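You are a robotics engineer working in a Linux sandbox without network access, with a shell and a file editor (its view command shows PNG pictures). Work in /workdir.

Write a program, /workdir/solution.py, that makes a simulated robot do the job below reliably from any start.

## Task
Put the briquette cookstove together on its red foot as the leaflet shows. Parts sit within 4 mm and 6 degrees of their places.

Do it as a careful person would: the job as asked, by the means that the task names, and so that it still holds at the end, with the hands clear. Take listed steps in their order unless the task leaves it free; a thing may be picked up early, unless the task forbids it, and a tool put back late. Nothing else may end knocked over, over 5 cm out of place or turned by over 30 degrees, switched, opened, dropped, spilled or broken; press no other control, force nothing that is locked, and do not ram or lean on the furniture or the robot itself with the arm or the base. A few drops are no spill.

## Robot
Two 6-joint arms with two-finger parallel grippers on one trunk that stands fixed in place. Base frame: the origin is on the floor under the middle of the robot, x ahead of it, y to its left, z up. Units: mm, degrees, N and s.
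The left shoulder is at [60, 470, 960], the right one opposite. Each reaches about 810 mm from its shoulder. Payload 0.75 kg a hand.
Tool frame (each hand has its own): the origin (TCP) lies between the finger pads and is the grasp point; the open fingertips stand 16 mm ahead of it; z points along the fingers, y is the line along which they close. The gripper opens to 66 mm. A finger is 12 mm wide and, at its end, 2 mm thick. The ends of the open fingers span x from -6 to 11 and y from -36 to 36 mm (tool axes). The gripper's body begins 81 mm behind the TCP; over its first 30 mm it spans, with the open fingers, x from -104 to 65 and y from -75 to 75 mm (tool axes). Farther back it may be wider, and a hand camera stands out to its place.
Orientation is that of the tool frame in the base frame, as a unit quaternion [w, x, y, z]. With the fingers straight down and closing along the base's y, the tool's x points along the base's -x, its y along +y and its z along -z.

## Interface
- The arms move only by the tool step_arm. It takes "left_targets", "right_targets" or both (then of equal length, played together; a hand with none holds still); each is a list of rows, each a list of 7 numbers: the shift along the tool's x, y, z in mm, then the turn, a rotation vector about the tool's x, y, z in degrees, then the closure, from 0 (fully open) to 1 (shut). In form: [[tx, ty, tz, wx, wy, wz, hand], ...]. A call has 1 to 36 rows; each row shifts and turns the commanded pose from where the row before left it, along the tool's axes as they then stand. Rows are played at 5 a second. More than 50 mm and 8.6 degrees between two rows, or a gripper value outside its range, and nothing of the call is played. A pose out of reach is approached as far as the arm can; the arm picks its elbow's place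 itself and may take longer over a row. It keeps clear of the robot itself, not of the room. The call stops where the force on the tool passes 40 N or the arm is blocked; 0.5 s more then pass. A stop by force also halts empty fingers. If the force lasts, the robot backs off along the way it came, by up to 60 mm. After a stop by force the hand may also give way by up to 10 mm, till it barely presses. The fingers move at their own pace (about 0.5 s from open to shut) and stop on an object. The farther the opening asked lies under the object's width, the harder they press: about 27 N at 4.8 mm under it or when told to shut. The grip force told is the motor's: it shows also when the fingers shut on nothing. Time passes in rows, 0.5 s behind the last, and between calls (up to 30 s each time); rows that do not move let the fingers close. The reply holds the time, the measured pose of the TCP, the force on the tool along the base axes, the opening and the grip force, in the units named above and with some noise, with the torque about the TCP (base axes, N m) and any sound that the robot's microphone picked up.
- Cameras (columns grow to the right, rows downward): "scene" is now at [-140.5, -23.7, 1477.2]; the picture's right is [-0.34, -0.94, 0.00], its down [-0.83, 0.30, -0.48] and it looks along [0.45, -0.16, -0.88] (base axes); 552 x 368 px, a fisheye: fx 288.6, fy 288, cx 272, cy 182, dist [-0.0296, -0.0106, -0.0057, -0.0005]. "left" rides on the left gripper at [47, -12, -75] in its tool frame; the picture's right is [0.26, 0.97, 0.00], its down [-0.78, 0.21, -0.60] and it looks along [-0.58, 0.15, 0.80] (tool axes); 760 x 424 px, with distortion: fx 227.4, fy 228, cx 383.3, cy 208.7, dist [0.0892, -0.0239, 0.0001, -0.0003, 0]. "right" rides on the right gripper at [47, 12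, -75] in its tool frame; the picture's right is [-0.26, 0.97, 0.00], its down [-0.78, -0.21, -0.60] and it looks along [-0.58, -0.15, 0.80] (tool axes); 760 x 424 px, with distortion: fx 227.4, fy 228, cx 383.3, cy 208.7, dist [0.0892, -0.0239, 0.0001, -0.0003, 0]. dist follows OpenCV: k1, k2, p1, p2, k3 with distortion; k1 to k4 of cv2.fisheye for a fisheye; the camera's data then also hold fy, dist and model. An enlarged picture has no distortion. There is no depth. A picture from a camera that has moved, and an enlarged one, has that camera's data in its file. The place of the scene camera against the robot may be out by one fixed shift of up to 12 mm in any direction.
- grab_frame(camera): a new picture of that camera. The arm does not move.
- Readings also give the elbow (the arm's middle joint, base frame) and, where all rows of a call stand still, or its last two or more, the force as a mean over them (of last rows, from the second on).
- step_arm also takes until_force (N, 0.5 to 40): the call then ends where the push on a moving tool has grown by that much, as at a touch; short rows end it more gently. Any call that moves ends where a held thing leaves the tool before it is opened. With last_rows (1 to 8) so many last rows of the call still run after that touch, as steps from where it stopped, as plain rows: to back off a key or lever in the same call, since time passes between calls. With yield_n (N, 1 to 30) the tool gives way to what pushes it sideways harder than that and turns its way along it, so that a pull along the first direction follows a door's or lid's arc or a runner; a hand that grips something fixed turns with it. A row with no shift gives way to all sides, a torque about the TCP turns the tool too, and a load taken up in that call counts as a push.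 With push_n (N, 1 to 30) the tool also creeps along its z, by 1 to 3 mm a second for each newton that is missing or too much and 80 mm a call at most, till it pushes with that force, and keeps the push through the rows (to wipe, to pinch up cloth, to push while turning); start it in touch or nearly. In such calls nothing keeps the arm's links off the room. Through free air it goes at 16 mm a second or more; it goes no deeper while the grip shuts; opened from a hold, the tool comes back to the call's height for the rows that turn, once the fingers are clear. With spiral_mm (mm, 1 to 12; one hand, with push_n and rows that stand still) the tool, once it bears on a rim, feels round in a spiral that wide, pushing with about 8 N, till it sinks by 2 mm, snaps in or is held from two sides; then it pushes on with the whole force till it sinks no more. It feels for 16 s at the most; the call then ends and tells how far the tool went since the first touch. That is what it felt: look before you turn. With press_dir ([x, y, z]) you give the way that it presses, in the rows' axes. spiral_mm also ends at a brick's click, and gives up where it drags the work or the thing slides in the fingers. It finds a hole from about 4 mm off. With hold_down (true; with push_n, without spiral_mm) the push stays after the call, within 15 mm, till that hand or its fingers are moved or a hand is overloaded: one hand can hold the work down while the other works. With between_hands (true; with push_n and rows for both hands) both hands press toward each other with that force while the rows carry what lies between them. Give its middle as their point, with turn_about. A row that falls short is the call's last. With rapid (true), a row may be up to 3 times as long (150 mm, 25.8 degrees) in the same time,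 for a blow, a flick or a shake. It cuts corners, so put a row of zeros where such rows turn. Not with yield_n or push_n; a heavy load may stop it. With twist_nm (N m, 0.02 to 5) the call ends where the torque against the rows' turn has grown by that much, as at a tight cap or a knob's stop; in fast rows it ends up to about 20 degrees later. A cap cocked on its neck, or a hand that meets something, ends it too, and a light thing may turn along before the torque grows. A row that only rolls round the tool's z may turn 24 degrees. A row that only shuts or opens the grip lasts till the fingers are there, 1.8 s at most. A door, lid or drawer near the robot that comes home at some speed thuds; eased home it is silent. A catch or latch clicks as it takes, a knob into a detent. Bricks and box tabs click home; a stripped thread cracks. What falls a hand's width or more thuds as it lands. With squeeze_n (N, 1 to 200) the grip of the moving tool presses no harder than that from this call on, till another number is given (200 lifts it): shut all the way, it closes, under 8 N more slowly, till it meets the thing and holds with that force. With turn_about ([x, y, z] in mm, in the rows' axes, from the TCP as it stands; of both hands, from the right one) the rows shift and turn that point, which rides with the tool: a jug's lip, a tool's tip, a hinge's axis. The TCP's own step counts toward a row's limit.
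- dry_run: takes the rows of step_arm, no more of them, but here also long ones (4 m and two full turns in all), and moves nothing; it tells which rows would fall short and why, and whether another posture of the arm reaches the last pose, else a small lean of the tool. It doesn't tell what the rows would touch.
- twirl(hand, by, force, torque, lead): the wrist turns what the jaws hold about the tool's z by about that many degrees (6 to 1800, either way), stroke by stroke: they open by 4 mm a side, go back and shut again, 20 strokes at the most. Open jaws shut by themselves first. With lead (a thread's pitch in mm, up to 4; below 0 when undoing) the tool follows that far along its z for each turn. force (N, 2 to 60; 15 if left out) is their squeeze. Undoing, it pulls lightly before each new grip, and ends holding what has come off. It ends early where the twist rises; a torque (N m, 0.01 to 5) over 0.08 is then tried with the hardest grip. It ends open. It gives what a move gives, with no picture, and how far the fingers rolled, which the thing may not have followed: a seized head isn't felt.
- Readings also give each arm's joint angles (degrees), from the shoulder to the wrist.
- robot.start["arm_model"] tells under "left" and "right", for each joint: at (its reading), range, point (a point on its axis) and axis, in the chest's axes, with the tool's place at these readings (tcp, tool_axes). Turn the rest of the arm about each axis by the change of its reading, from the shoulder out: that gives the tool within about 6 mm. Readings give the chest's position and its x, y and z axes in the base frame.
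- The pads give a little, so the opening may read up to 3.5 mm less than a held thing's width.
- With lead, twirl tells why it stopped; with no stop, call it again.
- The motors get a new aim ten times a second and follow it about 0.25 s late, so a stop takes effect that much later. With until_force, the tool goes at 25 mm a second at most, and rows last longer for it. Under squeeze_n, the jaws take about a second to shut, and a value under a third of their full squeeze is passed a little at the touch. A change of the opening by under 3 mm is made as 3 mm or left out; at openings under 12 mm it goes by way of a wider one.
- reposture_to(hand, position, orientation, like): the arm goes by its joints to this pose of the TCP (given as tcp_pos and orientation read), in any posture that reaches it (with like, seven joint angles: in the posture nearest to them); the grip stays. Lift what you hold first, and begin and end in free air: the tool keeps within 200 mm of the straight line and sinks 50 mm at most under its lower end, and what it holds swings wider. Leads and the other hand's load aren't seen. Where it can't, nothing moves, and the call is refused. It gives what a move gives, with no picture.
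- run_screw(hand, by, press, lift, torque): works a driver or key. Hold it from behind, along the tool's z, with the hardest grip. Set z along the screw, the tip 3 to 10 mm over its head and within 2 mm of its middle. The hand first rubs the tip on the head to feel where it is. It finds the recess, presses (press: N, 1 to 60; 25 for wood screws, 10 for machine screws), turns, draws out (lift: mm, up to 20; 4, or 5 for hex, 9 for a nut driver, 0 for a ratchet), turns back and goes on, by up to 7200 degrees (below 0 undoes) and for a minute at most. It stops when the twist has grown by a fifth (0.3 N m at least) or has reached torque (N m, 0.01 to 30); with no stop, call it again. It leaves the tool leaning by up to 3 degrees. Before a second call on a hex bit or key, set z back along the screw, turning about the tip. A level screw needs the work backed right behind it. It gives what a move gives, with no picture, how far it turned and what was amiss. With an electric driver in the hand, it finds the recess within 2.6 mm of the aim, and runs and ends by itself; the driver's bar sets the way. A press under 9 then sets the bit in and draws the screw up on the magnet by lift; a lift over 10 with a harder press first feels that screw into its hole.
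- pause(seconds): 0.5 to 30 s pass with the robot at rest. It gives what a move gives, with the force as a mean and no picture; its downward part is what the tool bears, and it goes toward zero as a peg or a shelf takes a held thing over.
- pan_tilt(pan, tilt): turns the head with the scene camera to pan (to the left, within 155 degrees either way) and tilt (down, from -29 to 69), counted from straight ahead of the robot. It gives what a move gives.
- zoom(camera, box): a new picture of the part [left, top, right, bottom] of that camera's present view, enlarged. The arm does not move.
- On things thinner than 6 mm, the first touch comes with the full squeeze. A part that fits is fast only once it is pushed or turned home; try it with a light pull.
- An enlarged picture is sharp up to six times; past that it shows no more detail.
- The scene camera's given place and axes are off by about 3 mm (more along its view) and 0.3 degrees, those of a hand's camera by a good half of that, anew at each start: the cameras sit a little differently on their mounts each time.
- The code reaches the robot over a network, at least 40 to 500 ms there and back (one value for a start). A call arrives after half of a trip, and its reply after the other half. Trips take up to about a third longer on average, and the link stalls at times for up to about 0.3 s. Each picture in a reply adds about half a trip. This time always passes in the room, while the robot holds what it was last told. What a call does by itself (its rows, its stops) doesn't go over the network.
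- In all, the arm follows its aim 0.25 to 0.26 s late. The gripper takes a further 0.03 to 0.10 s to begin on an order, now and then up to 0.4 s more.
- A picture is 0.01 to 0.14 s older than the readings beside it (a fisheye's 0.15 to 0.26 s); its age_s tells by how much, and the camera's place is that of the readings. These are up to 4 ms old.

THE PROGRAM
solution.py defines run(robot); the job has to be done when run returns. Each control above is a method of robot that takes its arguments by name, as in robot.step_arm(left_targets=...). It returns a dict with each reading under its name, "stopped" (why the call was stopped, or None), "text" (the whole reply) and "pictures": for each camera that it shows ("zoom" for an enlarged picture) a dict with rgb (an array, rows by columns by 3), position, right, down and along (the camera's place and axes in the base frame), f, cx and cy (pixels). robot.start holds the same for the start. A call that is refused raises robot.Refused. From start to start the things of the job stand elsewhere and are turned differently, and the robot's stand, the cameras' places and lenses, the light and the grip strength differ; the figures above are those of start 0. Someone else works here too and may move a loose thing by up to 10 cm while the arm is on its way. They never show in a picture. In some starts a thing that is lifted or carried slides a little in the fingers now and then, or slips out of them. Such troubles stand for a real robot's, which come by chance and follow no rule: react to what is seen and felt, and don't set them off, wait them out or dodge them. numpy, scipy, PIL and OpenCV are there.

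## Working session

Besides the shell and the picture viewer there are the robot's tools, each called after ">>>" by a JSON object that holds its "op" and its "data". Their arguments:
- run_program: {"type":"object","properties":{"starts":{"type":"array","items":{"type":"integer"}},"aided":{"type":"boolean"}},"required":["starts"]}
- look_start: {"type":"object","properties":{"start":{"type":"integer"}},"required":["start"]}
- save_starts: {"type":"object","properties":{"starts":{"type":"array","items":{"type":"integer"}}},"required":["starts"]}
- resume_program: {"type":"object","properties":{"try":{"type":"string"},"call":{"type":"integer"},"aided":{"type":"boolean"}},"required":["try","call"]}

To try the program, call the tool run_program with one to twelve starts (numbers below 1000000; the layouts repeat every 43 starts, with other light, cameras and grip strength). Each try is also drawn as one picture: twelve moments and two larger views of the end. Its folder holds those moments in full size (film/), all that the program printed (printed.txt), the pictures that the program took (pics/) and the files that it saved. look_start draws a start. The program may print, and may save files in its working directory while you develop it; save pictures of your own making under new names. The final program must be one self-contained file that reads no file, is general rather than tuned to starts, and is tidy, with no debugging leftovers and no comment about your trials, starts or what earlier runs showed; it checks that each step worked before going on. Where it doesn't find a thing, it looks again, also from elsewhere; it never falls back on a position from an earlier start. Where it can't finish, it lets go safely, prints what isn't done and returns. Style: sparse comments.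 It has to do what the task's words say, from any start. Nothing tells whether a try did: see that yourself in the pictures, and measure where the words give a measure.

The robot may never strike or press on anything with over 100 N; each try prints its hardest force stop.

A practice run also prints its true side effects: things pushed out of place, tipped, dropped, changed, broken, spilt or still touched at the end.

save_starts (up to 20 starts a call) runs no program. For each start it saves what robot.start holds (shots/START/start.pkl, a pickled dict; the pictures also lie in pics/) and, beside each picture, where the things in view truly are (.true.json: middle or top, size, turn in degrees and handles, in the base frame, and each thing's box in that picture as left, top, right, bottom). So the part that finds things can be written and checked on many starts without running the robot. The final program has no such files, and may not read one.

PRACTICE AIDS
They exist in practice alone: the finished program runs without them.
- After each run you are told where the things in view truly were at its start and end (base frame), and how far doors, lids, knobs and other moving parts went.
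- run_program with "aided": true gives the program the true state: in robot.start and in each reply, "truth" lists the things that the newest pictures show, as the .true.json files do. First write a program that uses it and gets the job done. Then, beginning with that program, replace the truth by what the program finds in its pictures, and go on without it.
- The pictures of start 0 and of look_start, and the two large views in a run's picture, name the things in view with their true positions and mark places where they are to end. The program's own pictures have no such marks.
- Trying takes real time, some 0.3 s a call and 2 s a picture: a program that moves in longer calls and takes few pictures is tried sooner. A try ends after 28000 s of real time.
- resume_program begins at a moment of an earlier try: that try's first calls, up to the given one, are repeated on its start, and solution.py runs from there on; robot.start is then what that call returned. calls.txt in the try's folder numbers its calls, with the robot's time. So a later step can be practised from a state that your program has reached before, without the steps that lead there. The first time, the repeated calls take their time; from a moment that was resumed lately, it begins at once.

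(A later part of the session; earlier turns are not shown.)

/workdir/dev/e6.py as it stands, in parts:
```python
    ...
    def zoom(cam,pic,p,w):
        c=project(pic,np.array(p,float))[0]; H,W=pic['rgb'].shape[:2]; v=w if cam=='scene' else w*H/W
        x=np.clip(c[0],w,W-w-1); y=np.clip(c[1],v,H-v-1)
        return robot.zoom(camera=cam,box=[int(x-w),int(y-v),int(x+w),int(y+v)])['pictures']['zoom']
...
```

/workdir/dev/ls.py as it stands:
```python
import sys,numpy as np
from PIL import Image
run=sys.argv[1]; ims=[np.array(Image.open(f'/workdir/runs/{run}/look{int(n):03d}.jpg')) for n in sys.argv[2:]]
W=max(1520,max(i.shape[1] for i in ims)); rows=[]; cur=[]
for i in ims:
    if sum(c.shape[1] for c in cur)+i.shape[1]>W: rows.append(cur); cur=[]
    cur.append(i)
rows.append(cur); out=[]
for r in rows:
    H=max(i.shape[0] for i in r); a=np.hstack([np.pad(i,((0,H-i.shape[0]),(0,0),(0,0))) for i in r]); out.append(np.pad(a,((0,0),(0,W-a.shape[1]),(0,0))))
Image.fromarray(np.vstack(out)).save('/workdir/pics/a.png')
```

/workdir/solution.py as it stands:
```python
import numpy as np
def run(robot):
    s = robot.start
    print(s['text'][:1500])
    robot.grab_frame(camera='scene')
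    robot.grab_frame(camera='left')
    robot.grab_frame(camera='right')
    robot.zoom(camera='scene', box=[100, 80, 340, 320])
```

View /workdir/runs/013_start18/film.png

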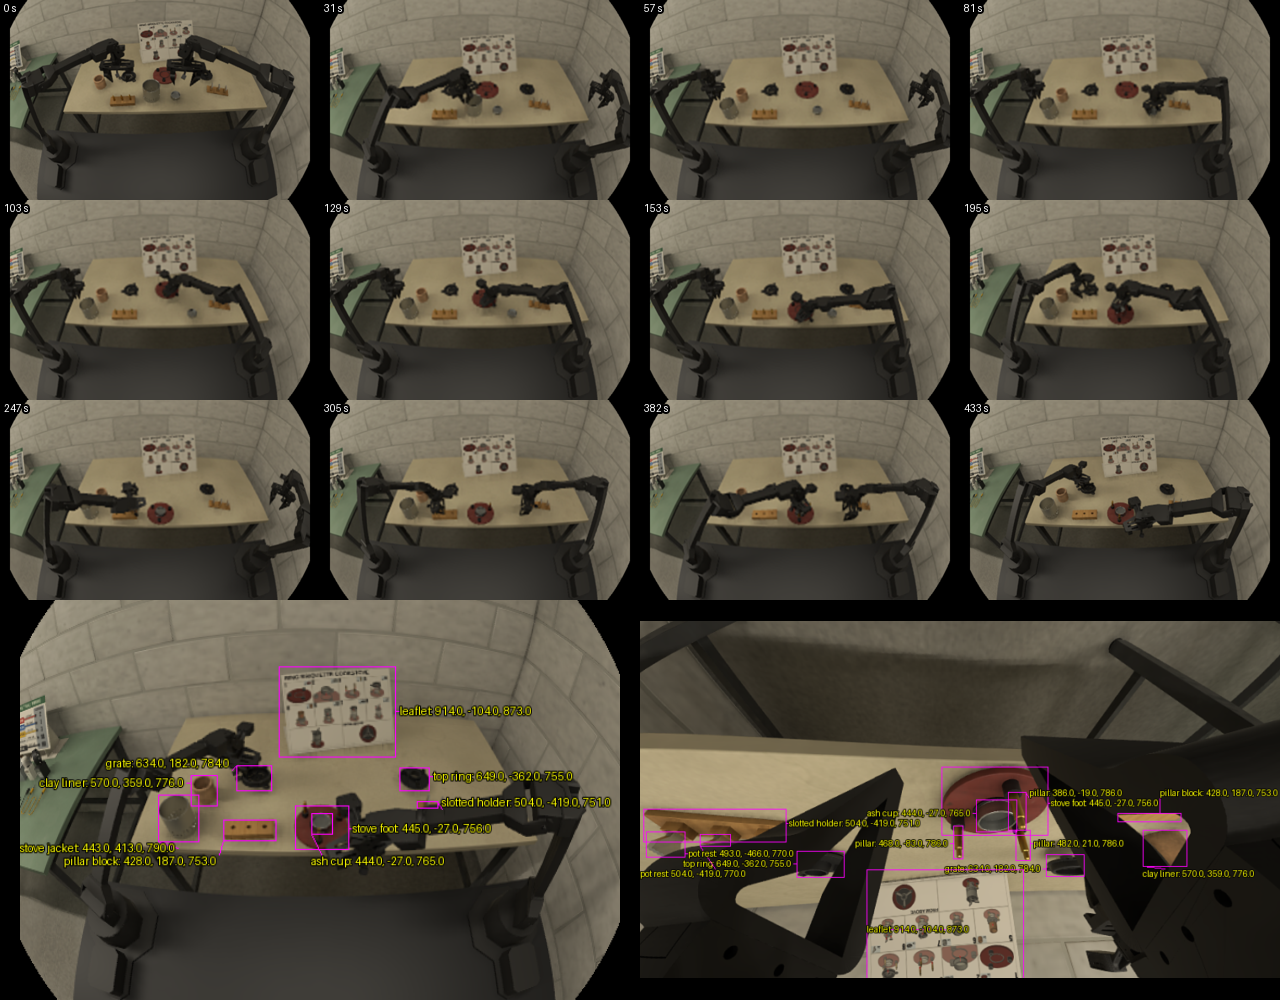

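```bash
cd /workdir && python - <<'EOF'
from PIL import Image
import numpy as np
a=Image.open('runs/013_start18/pics/412_left.png').rotate(180); b=Image.open('runs/013_start18/pics/414_zoom.png')
print(a.size,b.size)
W=a.size[0]+b.size[0]; im=Image.new('RGB',(W,max(a.size[1],b.size[1]))); im.paste(a,(0,0)); im.paste(b,(a.size[0],0))
x=np.array(im)/255.; Image.fromarray((255*x**.6).astype(np.uint8)).save('pics/a.png')
EOF
```

```text
(760, 424) (552, 552)
```

View /workdir/pics/a.png

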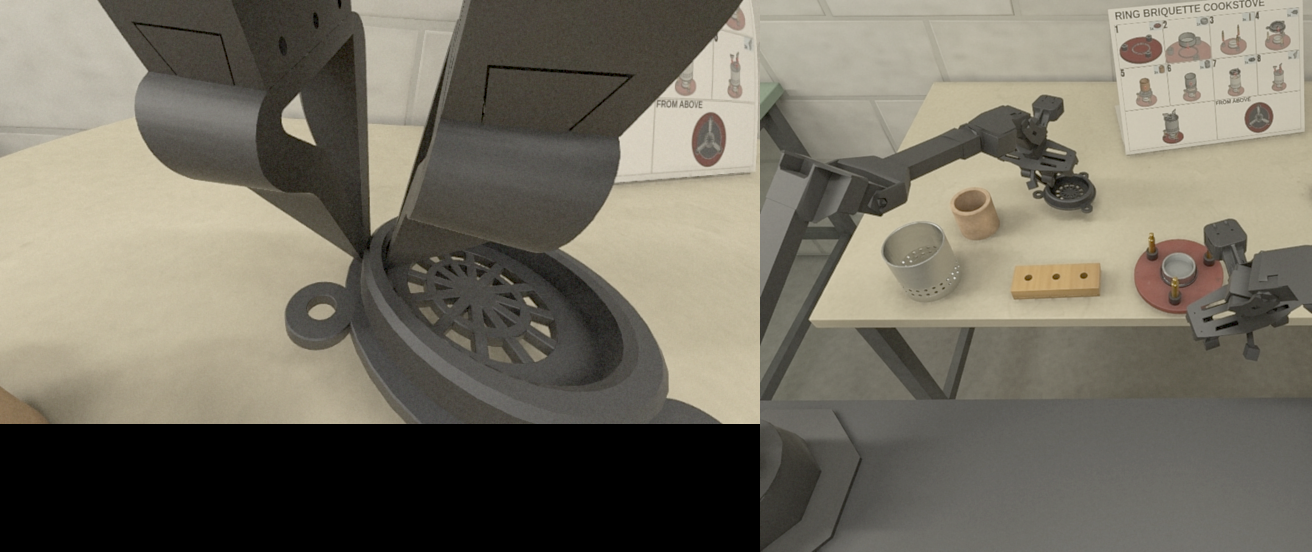

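```bash
cd /workdir && cat src/a_geom.py > solution.py && cat >> solution.py <<'EOF'
np.set_printoptions(suppress=True, precision=1, linewidth=200)
def run(robot):
    r = robot.start
    w, x, y, z = r['left_orientation']
    R = Rotation.from_quat([x, y, z, w]).as_matrix()
    def go(d, n):
        rows = [[*map(float, R.T @ np.array(d, float)), 0, 0, 0, 1.0]] * n + [[0, 0, 0, 0, 0, 0, 1.0]]
        r = robot.step_arm(left_targets=rows)
        print(d, n, np.array(r['left_tcp_pos']), np.array(r['left_joint angles']), r['left_wrist_force'], r['stopped'])
    for k in range(8): go((0, 0, 5), 2)
    for k in range(3): go((0, 0, -20), 1)
    go((0, 0, 25), 3)
EOF
```

```text
(no output)
```

>>> {"op": "resume_program", "data": {"try": "012_start18", "call": 368}}

```text
start 18: the program ran to its end; ended at 446 s after 12 calls; force stops 0; side effects: cs grate is still touched; picture: runs/014_start18/film.png
truly, at the start (base frame, mm): stove foot middle [645.0, -75.0, 756.0], turned 81.0 degrees; ash cup middle [463.0, -130.0, 751.0], turned 150.0 degrees; pillar middle [426.0, 235.0, 778.0], turned -88.0 degrees; pillar middle [428.0, 187.0, 778.0], turned -88.0 degrees; pillar middle [430.0, 139.0, 778.0], turned -88.0 degrees; grate middle [656.0, 171.0, 749.0], turned -106.0 degrees; clay liner middle [570.0, 359.0, 776.0], turned 79.0 degrees; stove jacket middle [470.0, 15.0, 790.0], turned 113.0 degrees; top ring middle [649.0, -362.0, 755.0], turned 94.0 degrees; pot rest middle [504.0, -419.0, 770.0], turned -103.0 degrees; pot rest middle [493.0, -466.0, 770.0], turned -103.0 degrees; pillar block middle [428.0, 187.0, 753.0], turned -88.0 degrees; slotted holder middle [504.0, -419.0, 751.0], turned -103.0 degrees
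truly, at the end (base frame, mm): stove foot middle [445.0, -27.0, 756.0], turned 83.0 degrees; ash cup middle [444.0, -27.0, 765.0], turned 158.0 degrees; pillar middle [386.0, -19.0, 786.0], turned -97.0 degrees; pillar middle [482.0, 21.0, 786.0], turned -52.0 degrees; pillar middle [468.0, -83.0, 786.0], turned -158.0 degrees; grate middle [627.0, 186.0, 847.0], turned -109.0 degrees; clay liner middle [570.0, 359.0, 776.0], turned 79.0 degrees; stove jacket middle [443.0, 413.0, 790.0], turned 82.0 degrees; top ring middle [649.0, -362.0, 755.0], turned 94.0 degrees; pot rest middle [504.0, -419.0, 770.0], turned -103.0 degrees; pot rest middle [493.0, -466.0, 770.0], turned -103.0 degrees; pillar block middle [428.0, 187.0, 753.0], turned -88.0 degrees; slotted holder middle [504.0, -419.0, 751.0], turned -103.0 degrees; leaflet middle [914.0, -104.0, 873.0], turned -79.0 degrees
(0, 0, 5) 2 [635.7 231.2 800.1] [22.8 55.   0.  52.9 -0.9 55.4  9.2] [-9.2, 4.4, -4.6] None
(0, 0, 5) 2 [633.4 232.2 800.1] [22.8 55.   0.  52.8 -0.9 56.2  9.3] [-3.4, 0.9, -5.7] None
(0, 0, 5) 2 [631.9 232.8 802.2] [22.8 55.   0.  52.2 -0.9 57.5  9.3] [-0.9, 0.7, -7.5] None
(0, 0, 5) 2 [631.2 233.2 809.4] [22.8 54.5  0.  51.7 -1.  58.9  9.3] [0.2, -1.0, -8.9] None
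(0, 0, 5) 2 [632.1 233.  818.2] [22.8 54.   0.  50.8 -1.  60.3  9.3] [0.9, -0.1, -8.7] None
(0, 0, 5) 2 [631.7 233.4 827.4] [22.8 53.2  0.  50.5 -1.  61.4  9.3] [0.8, 0.2, -9.7] None
(0, 0, 5) 2 [633.  233.1 840.4] [22.7 52.6  0.  49.3 -1.  63.1  9.3] [5.0, -2.8, -8.7] None
(0, 0, 5) 2 [632.9 233.2 849.2] [22.7 52.2  0.  48.3 -1.  64.5  9.3] [0.5, -1.4, -8.2] None
(0, 0, -20) 1 [636.9 231.5 846.9] [22.7 52.1  0.  49.2 -1.  62.2  9.3] [13.0, -5.1, -4.3] None
(0, 0, -20) 1 [638.6 230.5 840.4] [22.7 52.   0.  50.8 -0.9 59.5  9.3] [6.0, -2.0, -1.7] None
(0, 0, -20) 1 [639.  230.  827.9] [22.7 52.4  0.  52.7 -0.9 56.5  9.3] [2.2, -0.1, 0.1] None
(0, 0, 25) 3 [631.2 232.8 864.4] [22.8 50.9  0.  48.  -1.  66.2  9.3] [1.2, -1.3, -8.8] None
```

```bash
cd /workdir && cat > solution.py <<'EOF'
def run(robot):
    s = robot.start
    for k in ('left_tcp_pos', 'left_joint angles', 'left_wrist_force', 'stopped'): print(s[k])
    robot.grab_frame(camera='left')
    robot.zoom(camera='scene', box=[100, 80, 280, 260])
EOF
```

```text
(no output)
```

>>> {"op": "resume_program", "data": {"try": "012_start18", "call": 370}}

```text
start 18: the program ran to its end; ended at 435 s after 2 calls; force stops 1, the hardest at 40 N; side effects: cs grate is still touched; picture: runs/015_start18/film.png
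truly, at the start (base frame, mm): stove foot middle [645.0, -75.0, 756.0], turned 81.0 degrees; ash cup middle [463.0, -130.0, 751.0], turned 150.0 degrees; pillar middle [426.0, 235.0, 778.0], turned -88.0 degrees; pillar middle [428.0, 187.0, 778.0], turned -88.0 degrees; pillar middle [430.0, 139.0, 778.0], turned -88.0 degrees; grate middle [656.0, 171.0, 749.0], turned -106.0 degrees; clay liner middle [570.0, 359.0, 776.0], turned 79.0 degrees; stove jacket middle [470.0, 15.0, 790.0], turned 113.0 degrees; top ring middle [649.0, -362.0, 755.0], turned 94.0 degrees; pot rest middle [504.0, -419.0, 770.0], turned -103.0 degrees; pot rest middle [493.0, -466.0, 770.0], turned -103.0 degrees; pillar block middle [428.0, 187.0, 753.0], turned -88.0 degrees; slotted holder middle [504.0, -419.0, 751.0], turned -103.0 degrees
truly, at the end (base frame, mm): stove foot middle [445.0, -27.0, 756.0], turned 83.0 degrees; ash cup middle [444.0, -27.0, 765.0], turned 158.0 degrees; pillar middle [386.0, -19.0, 786.0], turned -97.0 degrees; pillar middle [482.0, 21.0, 786.0], turned -52.0 degrees; pillar middle [468.0, -83.0, 786.0], turned -158.0 degrees; grate middle [619.0, 236.0, 755.0], turned -107.0 degrees; clay liner middle [567.0, 365.0, 776.0], turned 79.0 degrees; stove jacket middle [443.0, 413.0, 790.0], turned 82.0 degrees; top ring middle [649.0, -362.0, 755.0], turned 94.0 degrees; pot rest middle [504.0, -419.0, 770.0], turned -103.0 degrees; pot rest middle [493.0, -466.0, 770.0], turned -103.0 degrees; pillar block middle [428.0, 187.0, 753.0], turned -88.0 degrees; slotted holder middle [504.0, -419.0, 751.0], turned -103.0 degrees
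[620.7, 285.7, 771.7]
[18.5, 53.8, 0.0, 60.1, -1.0, 54.9, 9.5]
[-10.5, 3.0, -0.1]
stopped in row 4 (left hand): the force on the tool passed its limit at 40 N (the readings are from after the stop); the commanded pose is now the measured one
```

```bash
cd /workdir && grep -n "ring" runs/012_start0/log.txt | head -30; sed -n '/plan .* ring/,/plan .* rest/p' runs/012_start0/log.txt | cut -c1-200 | tail -28; python dev/ls.py 012_start0 107 109 111
```

```text
243:483  638 TROUBLE the ring has been moved
244:492  651 plan right ring 0.63 width 44 low 18 tilt 18.0
245:494  658    look103 ring [6.4] |r 0.96/121 d7.1,0.1 all 0.96
246:496  660    look104 ring [1.3] |r 0.95/107 d0.1,0.0 all 0.95
248:502  669    look105 ring [7.5] |r 1.00/97 d1.2,0.6 all 1.00
250:506  680    look106 ring+jacket [1.4, 3.9] |r 0.96/97 d0.1,0.1|l 0.73/122 d1.7,0.5|r 1.00/7 d2.6,0.5|l 0.92/213 d1.7,0.4 all 0.89
252:511  685    look107 ring+jacket [1.3, 2.1] |r 1.00/97 d0.1,0.0|l 0.79/135 d0.4,0.2|r 0.00/0 d0.4,0.1|l 0.93/132 d0.3,0.1 all 0.91
254:515  689    look108 ring+jacket [1.3, 1.8] |r 0.95/96 d0.1,0.1|l 0.62/136 d0.4,0.1|r 0.00/0 d0.4,0.1|l 0.93/103 d0.1,0.1 all 0.85
259:520  694    look109 ring+jacket [6.5, 6.6] |r 0.93/98 d2.4,1.6|l 0.71/123 d2.5,1.6|r 0.00/0 d0.3,0.1|l 0.97/30 d0.2,0.0 all 0.86
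261:525  702    look110 ring [7.1, 6.8] |r 0.90/116 d2.6,3.9|l 0.75/144 d2.2,4.0 all 0.85
262:525  702    look111 ring [7.1, 6.8] |r 0.90/116 d3.3,4.0|l 0.76/144 d2.9,4.0 all 0.86
270:543  736    look115 rest+ring [1.9, 3.6] |r 0.95/74 d1.2,0.9|l 0.94/132 d1.8,0.8|r 1.00/51 d1.9,0.1|l 1.00/94 d1.5,0.1 all 0.95
272:547  740    look116 rest+ring [1.3, 1.7] |r 0.91/75 d0.2,0.3|l 0.88/130 d0.5,0.3|r 1.00/53 d0.2,0.1|l 1.00/83 d0.2,0.0 all 0.92
274:552  745    look117 rest+ring [1.2, 1.6] |r 0.95/75 d0.1,0.1|l 0.94/130 d0.3,0.1|r 1.00/51 d0.4,0.0|l 1.00/82 d0.2,0.0 all 0.97
280:559  752    look118 rest+ring [4.9, 5.1] |r 0.91/75 d0.2,0.3|l 0.98/130 d0.4,0.3|r 1.00/55 d0.4,0.1|l 1.00/82 d0.3,0.0 all 0.98
282:565  759    look119 rest+ring [1.2, 1.8] |r 0.87/75 d0.1,0.1|l 0.83/131 d0.5,0.1|r 1.00/52 d0.7,0.0|l 1.00/82 d0.7,0.0 all 0.92
284:570  764    look120 rest+ring [1.2, 1.6] |r 0.89/75 d0.4,0.3|l 0.97/131 d0.6,0.2|r 1.00/55 d0.5,0.2|l 1.00/85 d0.1,0.1 all 0.95
289:575  768    look121 rest+ring [5.0, 5.1] |r 0.90/73 d0.5,0.4|l 0.98/130 d0.3,0.4|r 1.00/53 d1.0,0.1|l 1.00/81 d0.9,0.0 all 0.95
291:580  774    look122 rest+ring [1.2, 1.7] |r 0.86/74 d0.1,0.4|l 0.90/130 d0.4,0.4|r 1.00/52 d0.7,0.1|l 0.99/81 d0.8,0.1 all 0.94
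293:583  776    look123 rest+ring [1.2, 1.4] |r 0.86/74 d0.1,0.1|l 0.96/130 d0.3,0.1|r 1.00/53 d0.1,0.0|l 0.99/80 d0.2,0.0 all 0.96
299:590  783    look124 rest+ring [4.9, 5.1] |r 0.88/74 d0.2,0.2|l 0.98/130 d0.4,0.2|r 1.00/53 d0.4,0.1|l 0.99/81 d0.3,0.1 all 0.97
301:595  789    look125 rest+ring [1.2, 1.7] |r 0.89/75 d0.2,0.4|l 0.93/131 d0.2,0.3|r 1.00/53 d0.7,0.1|l 0.98/87 d0.6,0.0 all 0.92
303:602  796    look126 rest+ring [1.2, 1.8] |r 0.95/74 d0.2,0.2|l 0.98/130 d0.6,0.2|r 1.00/52 d0.4,0.1|l 1.00/81 d0.1,0.0 all 0.96
308:609  803    look127 rest+ring [4.9, 5.1] |r 0.92/74 d0.3,0.5|l 0.99/130 d0.5,0.4|r 1.00/53 d1.0,0.1|l 0.99/83 d1.1,0.1 all 0.98
311:622  830    look128 rest+ring [1.2, 3.2] |r 0.96/74 d0.1,0.1|l 0.89/131 d1.0,0.3|r 1.00/55 d1.3,0.1|l 1.00/93 d1.2,0.2 all 0.91
313:627  835    look129 rest+ring [1.2, 1.8] |r 0.86/74 d0.2,0.3|l 0.92/131 d0.2,0.3|r 1.00/54 d0.3,0.0|l 1.00/85 d0.1,0.0 all 0.95
315:631  839    look130 rest+ring [1.2, 1.5] |r 0.86/74 d0.3,0.3|l 0.88/130 d0.6,0.4|r 1.00/54 d0.4,0.0|l 1.00/83 d0.1,0.0 all 0.92
320:636  844    look131 rest+ring [4.9, 5.1] |r 0.88/74 d0.3,0.3|l 0.92/130 d0.8,0.3|r 0.98/54 d0.8,0.1|l 1.00/84 d0.4,0.0 all 0.92
322:641  850    look132 rest+ring [1.2, 1.7] |r 0.91/74 d0.2,0.5|l 0.93/131 d0.2,0.4|r 1.00/53 d0.7,0.1|l 1.00/85 d0.4,0.0 all 0.93
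324:649  858    look133 rest+ring [1.2, 1.8] |r 0.93/74 d0.2,0.1|l 0.88/130 d0.5,0.1|r 1.00/53 d0.5,0.1|l 0.99/83 d0.1,0.0 all 0.95
492  651 plan right ring 0.63 width 44 low 18 tilt 18.0
494  658    look103 ring [6.4] |r 0.96/121 d7.1,0.1 all 0.96
496  660    look104 ring [1.3] |r 0.95/107 d0.1,0.0 all 0.95
499  665 at grip [-0.1 -0.3 -0.5]
502  669    look105 ring [7.5] |r 1.00/97 d1.2,0.6 all 1.00
502  669 held [-0.6  0.7 -0.8 -0.4 -0.   0.4] 43.7
506  680    look106 ring+jacket [1.4, 3.9] |r 0.96/97 d0.1,0.1|l 0.73/122 d1.7,0.5|r 1.00/7 d2.6,0.5|l 0.92/213 d1.7,0.4 all 0.89
506  680 align [ 3.8 -3.1 44.1]
511  685    look107 ring+jacket [1.3, 2.1] |r 1.00/97 d0.1,0.0|l 0.79/135 d0.4,0.2|r 0.00/0 d0.4,0.1|l 0.93/132 d0.3,0.1 all 0.91
511  685 align [-0.4 -1.7 16.7]
515  689    look108 ring+jacket [1.3, 1.8] |r 0.95/96 d0.1,0.1|l 0.62/136 d0.4,0.1|r 0.00/0 d0.4,0.1|l 0.93/103 d0.1,0.1 all 0.85
515  689 align [-0.1  0.7  9. ]
516  692    down [-0.6  0.6  6.5] [2.6 2.7 0.6]
517  693    down [-0.2  1.   3.9] [ 1.7  3.1 -0.7]
518  694    down [ 0.5 -0.7 -1.6] [-0.6 -0.7 -1.4]
520  694    look109 ring+jacket [6.5, 6.6] |r 0.93/98 d2.4,1.6|l 0.71/123 d2.5,1.6|r 0.00/0 d0.3,0.1|l 0.97/30 d0.2,0.0 all 0.86
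520  694 align [ 1.  -0.5  1.1]
525  702    look110 ring [7.1, 6.8] |r 0.90/116 d2.6,3.9|l 0.75/144 d2.2,4.0 all 0.85
525  702    look111 ring [7.1, 6.8] |r 0.90/116 d3.3,4.0|l 0.76/144 d2.9,4.0 all 0.86
525  702 released [ 1.6  0.1 -0.4  0.2 -0.2  3.6] [np.float64(0.83), np.float64(0.84)]
528  702 plan right rest 1.54 width 6 low 24 tilt 27.0
```

View /workdir/pics/a.png

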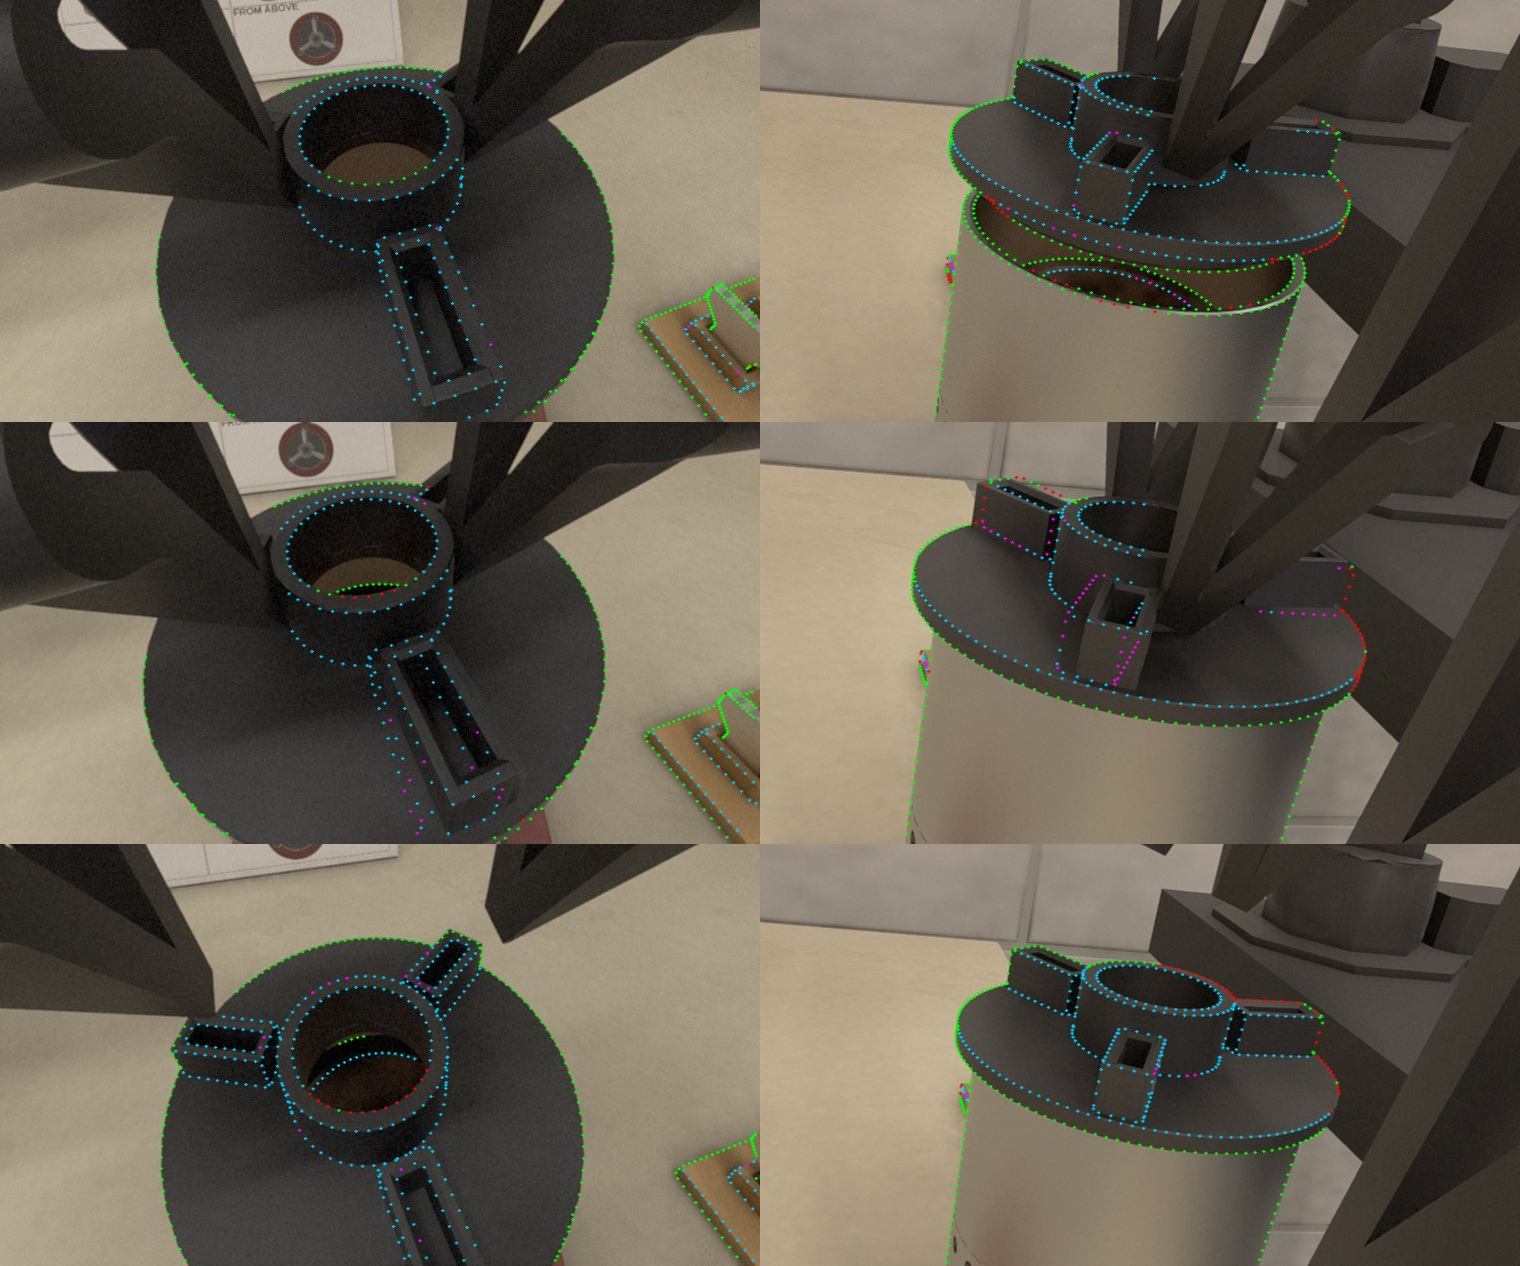

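```bash
cd /workdir && for s in 0 1 4 18; do grep -E "^ *[0-9]+ +[0-9]+ (foot|ring|jacket|grate|left|right) \[" runs/012_start$s/log.txt; ls runs/012_start$s | grep -v look; done; cat runs/012_start0/printed.txt; ls runs/012_start0/pics | grep true | head
```

```text
1468 1817 left [ 0.1 -0.  -0.3 -1.  -2.1 -0.6 11.7 -1.8 -0.1] [-0.1 -0.4  0.6 -0.  -0.2 -0.1] [-0.5 -0.4 -0.2  0.2 -0.  -0.7]
1468 1817 right [-0.2 -0.1  0.1 -1.2 -1.2 -0.5  9.4 -3.2  1.7] [-0.9  1.2  0.1 -0.   0.1  0. ] [ 0.1 -0.2 -1.1 -0.3  0.7  0.4]
1468 1817 foot [428.9 -19.2 740.    0.    0.   58.3]
1468 1817 grate [428.8 -19.3 806.9   0.3   0.   58.4]
1468 1817 ring [429.7 -18.2 903.7  -0.2   0.1  63.8]
1468 1817 jacket [429.6 -19.2 811.9  -0.3  -0.2 -14.8]
calls.txt
film
film.png
log.txt
pics
plays.pkl
printed.txt
solution.py
554  785 left [ 0.7 -0.5  0.1 -1.9 -0.3 -1.6 -3.2 12.3  1.7] [ 1.5 -0.6  0.  -0.  -0.1 -0.2] [-0.4  0.2 -0.4  0.5  0.4 -0.6]
554  785 right [ 0.   0.1 -0.1  0.1 -0.2  1.8  2.6  9.5  0.3] [ 0.3  0.9 -0.1 -0.1 -0.   0. ] [ 0.5 -0.2  0.1 -0.9 -0.3  0.8]
554  785 foot [429.2  -8.9 740.   -0.   -0.   -6.8]
554  785 grate [429.2  -9.  806.9  -0.1  -0.1 113.1]
554  785 ring [429.2  -7.3 904.2   0.1  -0.1 112.9]
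554  785 jacket [429.5  -8.  811.9   0.3  -0.  -22.5]
calls.txt
film
film.png
log.txt
pics
plays.pkl
printed.txt
solution.py
624  685 left [ 0.9 -0.  -0.2 -3.8 -2.6 -6.3 -7.  12.4  1.8] [-0.7 -0.   1.7  0.2 -0.2 -0.2] [-0.3  0.2 -0.5  0.7  0.6 -0.6]
624  685 right [ 0.7  0.2 -0.  -3.1  1.5  1.9  8.1  8.8  1.2] [ 0.5  0.6 -1.2  0.  -0.2 -0.1] [ 0.3 -0.1  0.  -0.6 -0.1  0.6]
624  685 foot [403.2 -34.1 740.    0.    0.  -10.8]
624  685 grate [403.4 -33.9 806.8   0.    0.1 -10.7]
624  685 ring [402.2 -33.4 904.1  -0.1   0.1 -11.1]
624  685 jacket [402.9 -33.5 811.7   0.    0.1  78.7]
calls.txt
film
film.png
log.txt
pics
plays.pkl
printed.txt
solution.py
716  902 left [-0.4  0.3 -0.4  3.2 -0.9  0.8 -9.8  2.7  2.2] [ 0.5 -0.7  0.1 -0.1  0.1 -0. ] [-0.1  0.4 -1.4  0.4  1.8 -0.9]
716  902 right [ 0.2 -0.1 -0.   0.6 -2.7  3.1 -2.8  4.2  1.8] [ 2.2 -0.7 -1.2  0.1 -0.1 -0.1] [ 1.2 -0.2  0.5 -1.1 -0.6  1.4]
716  902 foot [446.4 -18.4 740.   -0.    0.   53.3]
716  902 grate [446.4 -18.5 806.9   0.1  -0.  173.3]
716  902 ring [446.  -17.5 903.8   0.   -0.1  53.4]
716  902 jacket [446.  -17.9 811.4   0.1  -0.1  -8. ]
calls.txt
film
film.png
log.txt
pics
plays.pkl
printed.txt
solution.py
EXC <run_path>.Trouble: the rest does not go into its place
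```

```bash
cd /workdir && sed -n '/plan .* pillar/,/plan .* grate/p' runs/012_start4/log.txt | cut -c1-170 | grep -v "look.*pillar \[" | head -120; grep -h "held" runs/012_*/log.txt | awk '{print $NF}' | tr '\n' ' '
```

```text
155  155 plan left pillar 0.89 width 12 low 30 tilt 27.0
165  169 at grip [-0.4 -0.4 -0.7]
168  172 held [-1.5  0.1 -0.9 -0.2 -1.5  0. ] 10.8
172  185    look041 pillar+foot [3.1, 6.2] |l 1.00/46 d0.7,1.1|r 1.00/49 d4.5,0.5|l 0.97/30 d3.5,0.5|r 0.97/61 d2.5,0.4 all 0.97
172  185 align [-1.   3.2 44.9]
177  189    look042 pillar+foot [2.3, 2.8] |l 1.00/47 d0.4,0.3|r 1.00/49 d0.4,0.3|l 1.00/24 d0.4,0.1|r 0.97/59 d0.3,0.0 all 0.98
177  189 align [ 0.6  3.3 26.6]
180  191    look043 pillar+foot [2.2, 2.5] |l 1.00/47 d0.2,0.1|r 1.00/49 d0.3,0.1|l 1.00/24 d0.3,0.1|r 0.96/56 d0.2,0.1 all 0.98
180  191 align [ 0.9  1.  20.9]
181  192    down [-0.3  0.1 17.9] [ 0.5 -1.   2.4]
182  193    down [-0.3 -1.1 16.7] [-0.7 -1.2  4.1]
183  194    down [-0.4 -1.4 13. ] [ 1.9 -5.   2.3]
184  195    down [-0.6 -1.5 10.1] [ 1.1 -3.3  2.5]
185  196    down [-0.7 -1.3  8.3] [ 2.7 -5.4  2.3]
186  197    down [-0.6 -1.2  7.3] [-6.4  4.6  2.4]
187  198    down [-0.9 -1.1  2.5] [-10.5   8.    2.5]
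188  199    down [-0.8 -1.   0.5] [-2.9  0.9  6.6]
190  199    look044 pillar+foot [5.7, 6.0] |l 1.00/15 d1.5,0.7|r 1.00/14 d1.4,0.9|l 1.00/29 d0.4,0.4|r 0.95/60 d0.3,0.0 all 0.97
190  199 align [0.1 0.1 1.4]
195  204 released [ 0.1 -0.  -0.   0.1 -0.1 -0.5] [np.float64(0.98), np.float64(0.98)]
198  204 plan left pillar 0.87 width 12 low 30 tilt 27.0
208  220 at grip [ 0.8 -0.   0.1]
211  224 held [-0.3 -0.1 -0.9 -0.3 -1.7  0.1] 10.8
215  232    look050 pillar+foot [3.1, 4.9] |l 1.00/47 d1.6,0.6|r 1.00/50 d2.1,0.5|l 0.98/92 d2.1,0.2|r 0.89/147 d0.8,0.2 all 0.92
215  232 align [-1.2  4.8 39.8]
220  236    look051 pillar+foot [2.2, 2.7] |l 1.00/48 d0.3,0.3|r 0.98/50 d0.3,0.4|l 1.00/90 d0.4,0.2|r 0.87/149 d0.1,0.0 all 0.94
220  236 align [ 1.2  2.  28.3]
224  239    look052 pillar+foot [2.1, 2.5] |l 1.00/48 d0.1,0.1|r 0.98/50 d0.1,0.2|l 1.00/86 d0.3,0.1|r 0.89/135 d0.2,0.0 all 0.95
224  239 align [ 1.1  1.1 20.6]
227  243    down [ 0.1  0.1 18.5] [ 0.7 -4.6  2.7]
228  244    down [ 0.6 -0.9 17.6] [-1.   1.5  2.5]
229  245    down [-0.4 -1.7 16.5] [-2.9  4.3  3.6]
230  246    down [-0.5 -1.7 16.5] [-2.4  0.5  5. ]
231  247    down [-1.1 -0.6 12.6] [ 1.4 -7.2  3.3]
232  248    down [-1.8  0.3  7.4] [-6.7  7.3  4.8]
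233  249    down [-1.7  0.   5.7] [-5.7  3.1  7.1]
234  250    down [-1.4 -0.3  2.5] [-7.7  8.2  6.7]
235  251    down [-0.2 -1.7  0.4] [-3.2 -1.8 12. ]
237  251    look053 pillar+foot [5.7, 6.0] |l 1.00/16 d0.8,0.9|r 1.00/17 d0.9,0.9|l 0.99/68 d0.4,0.1|r 0.79/121 d0.2,0.0 all 0.93
237  251 align [-0.4  0.7 -0.2]
242  256 released [ 0.2 -0.4 -0.1 -0.3 -0.3  0. ] [np.float64(0.97), np.float64(0.97)]
245  256 plan left pillar 0.06 width 12 low 30 tilt 0.0
255  270 at grip [-0.7  0.2 -1. ]
258  274 held [-0.7 -0.2 -0.9  0.6  0.1 -0. ] 10.5
262  280    look059 pillar+foot [3.3, 4.6] |l 1.00/29 d0.2,0.2|r 0.98/55 d1.1,0.2|l 0.97/66 d1.0,0.1|r 1.00/37 d0.6,0.0 all 0.92
262  280 align [ 2.7  3.  43.4]
267  284    look060 pillar+foot [2.2, 2.7] |l 1.00/29 d0.1,0.1|r 1.00/54 d0.4,0.2|l 0.95/61 d0.2,0.1|r 1.00/37 d0.2,0.1 all 0.92
267  284 align [ 1.4  2.5 28.1]
271  287    look061 pillar+foot [2.1, 2.5] |l 1.00/28 d0.1,0.1|r 1.00/54 d0.2,0.1|l 0.96/57 d0.1,0.1|r 1.00/33 d0.2,0.0 all 0.98
271  287 align [ 0.8  1.6 20.1]
275  291    down [ 0.4 -2.1 17.7] [ 2.  -5.1  2.2]
276  292    down [-0.7 -1.3 16.4] [ 2.1 -5.4  8.9]
277  293    down [-0.8 -1.2 16.2] [-5.4  5.2  5.8]
278  294    down [-0.9 -1.2 16.2] [-6.1  3.6  8.7]
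280  294    look062 pillar+foot [5.7, 5.9] |l 1.00/28 d0.7,1.0|r 1.00/45 d0.2,1.1|l 0.95/59 d0.4,0.1|r 1.00/36 d0.3,0.0 all 0.99
280  294 align [ 0.2  0.4 16.7]
285  298    look063 pillar+foot [2.3, 2.8] |l 1.00/28 d0.3,0.2|r 0.98/55 d0.4,0.2|l 0.98/62 d0.4,0.1|r 1.00/36 d0.2,0.0 all 0.92
285  298 align [ 1.3  1.  30.7]
290  302    look064 pillar+foot [2.2, 2.7] |l 1.00/28 d0.1,0.2|r 1.00/54 d0.3,0.1|l 0.96/57 d0.3,0.1|r 1.00/34 d0.0,0.0 all 0.98
290  302 align [ 1.4  1.  21.8]
294  306    down [ 1.4 -1.2 17.6] [-1.   1.7  4.9]
295  307    down [ 1.4 -1.2 17.6] [1.5 0.5 6.2]
296  308    down [ 1.4 -1.2 17.7] [-7.6 11.9  3.6]
298  308    look065 pillar+foot [5.8, 6.0] |l 1.00/29 d0.8,0.4|r 1.00/51 d0.9,0.5|l 0.98/57 d0.3,0.1|r 1.00/33 d0.1,0.0 all 0.99
298  308 align [ 2.4  1.  18.4]
303  312    look066 pillar+foot [2.4, 2.9] |l 1.00/29 d0.2,0.4|r 0.98/53 d0.2,0.4|l 0.97/61 d0.3,0.1|r 1.00/36 d0.1,0.0 all 0.92
303  312 align [ 0.7  2.  31.9]
308  316    look067 pillar+foot [2.4, 2.8] |l 1.00/29 d0.1,0.1|r 1.00/51 d0.5,0.1|l 0.97/59 d0.4,0.1|r 1.00/32 d0.2,0.0 all 0.98
308  316 align [ 1.1  1.4 19.9]
310  318    down [ 0.1 -0.3 17.8] [-1.8  5.3  1.8]
311  319    down [ 0.6 -1.2 17.6] [-1.3 -0.2  5.4]
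312  320    down [-1.6 -0.3 12.5] [-3.   5.7  1.7]
313  321    down [-1.4 -0.4  8.9] [-2.1 -0.9  2.6]
314  322    down [-1.4 -0.4  4.6] [-2.8  0.4  2.1]
315  323    down [-1.1 -0.7  1.5] [-0.5 -3.7  3.6]
316  324    down [-0.9 -0.8  0.2] [-4.6  2.   6.2]
318  324    look068 pillar+foot [5.8, 6.1] |l 0.00/0 d0.6,0.8|r 1.00/17 d0.8,1.0|l 0.94/53 d0.3,0.2|r 1.00/32 d0.3,0.0 all 0.98
318  324 align [-0.3  1.   0.3]
323  329 released [-1.   0.7  0.3  1.   1.   0. ] [np.float64(0.97), np.float64(0.97)]
326  329 plan left grate 1.95 width 8.3 low 7.5 tilt 27.0
56.3 55.8 10.8 10.8 10.7 7.3 8.1 2.7 43.7 4.9 57.0 10.8 10.8 10.7 8.6 8.5 2.4 43.7 5.0 41.0 5.0 2.4 55.5 55.2 10.7 10.7 10.7 8.6 8.1 7.7 3.1 43.6 5.0 41.0 5.0 8.1 55.5 10.8 10.8 10.5 8.4 8.1 2.5 43.7 41.2 40.9 5.0 
```

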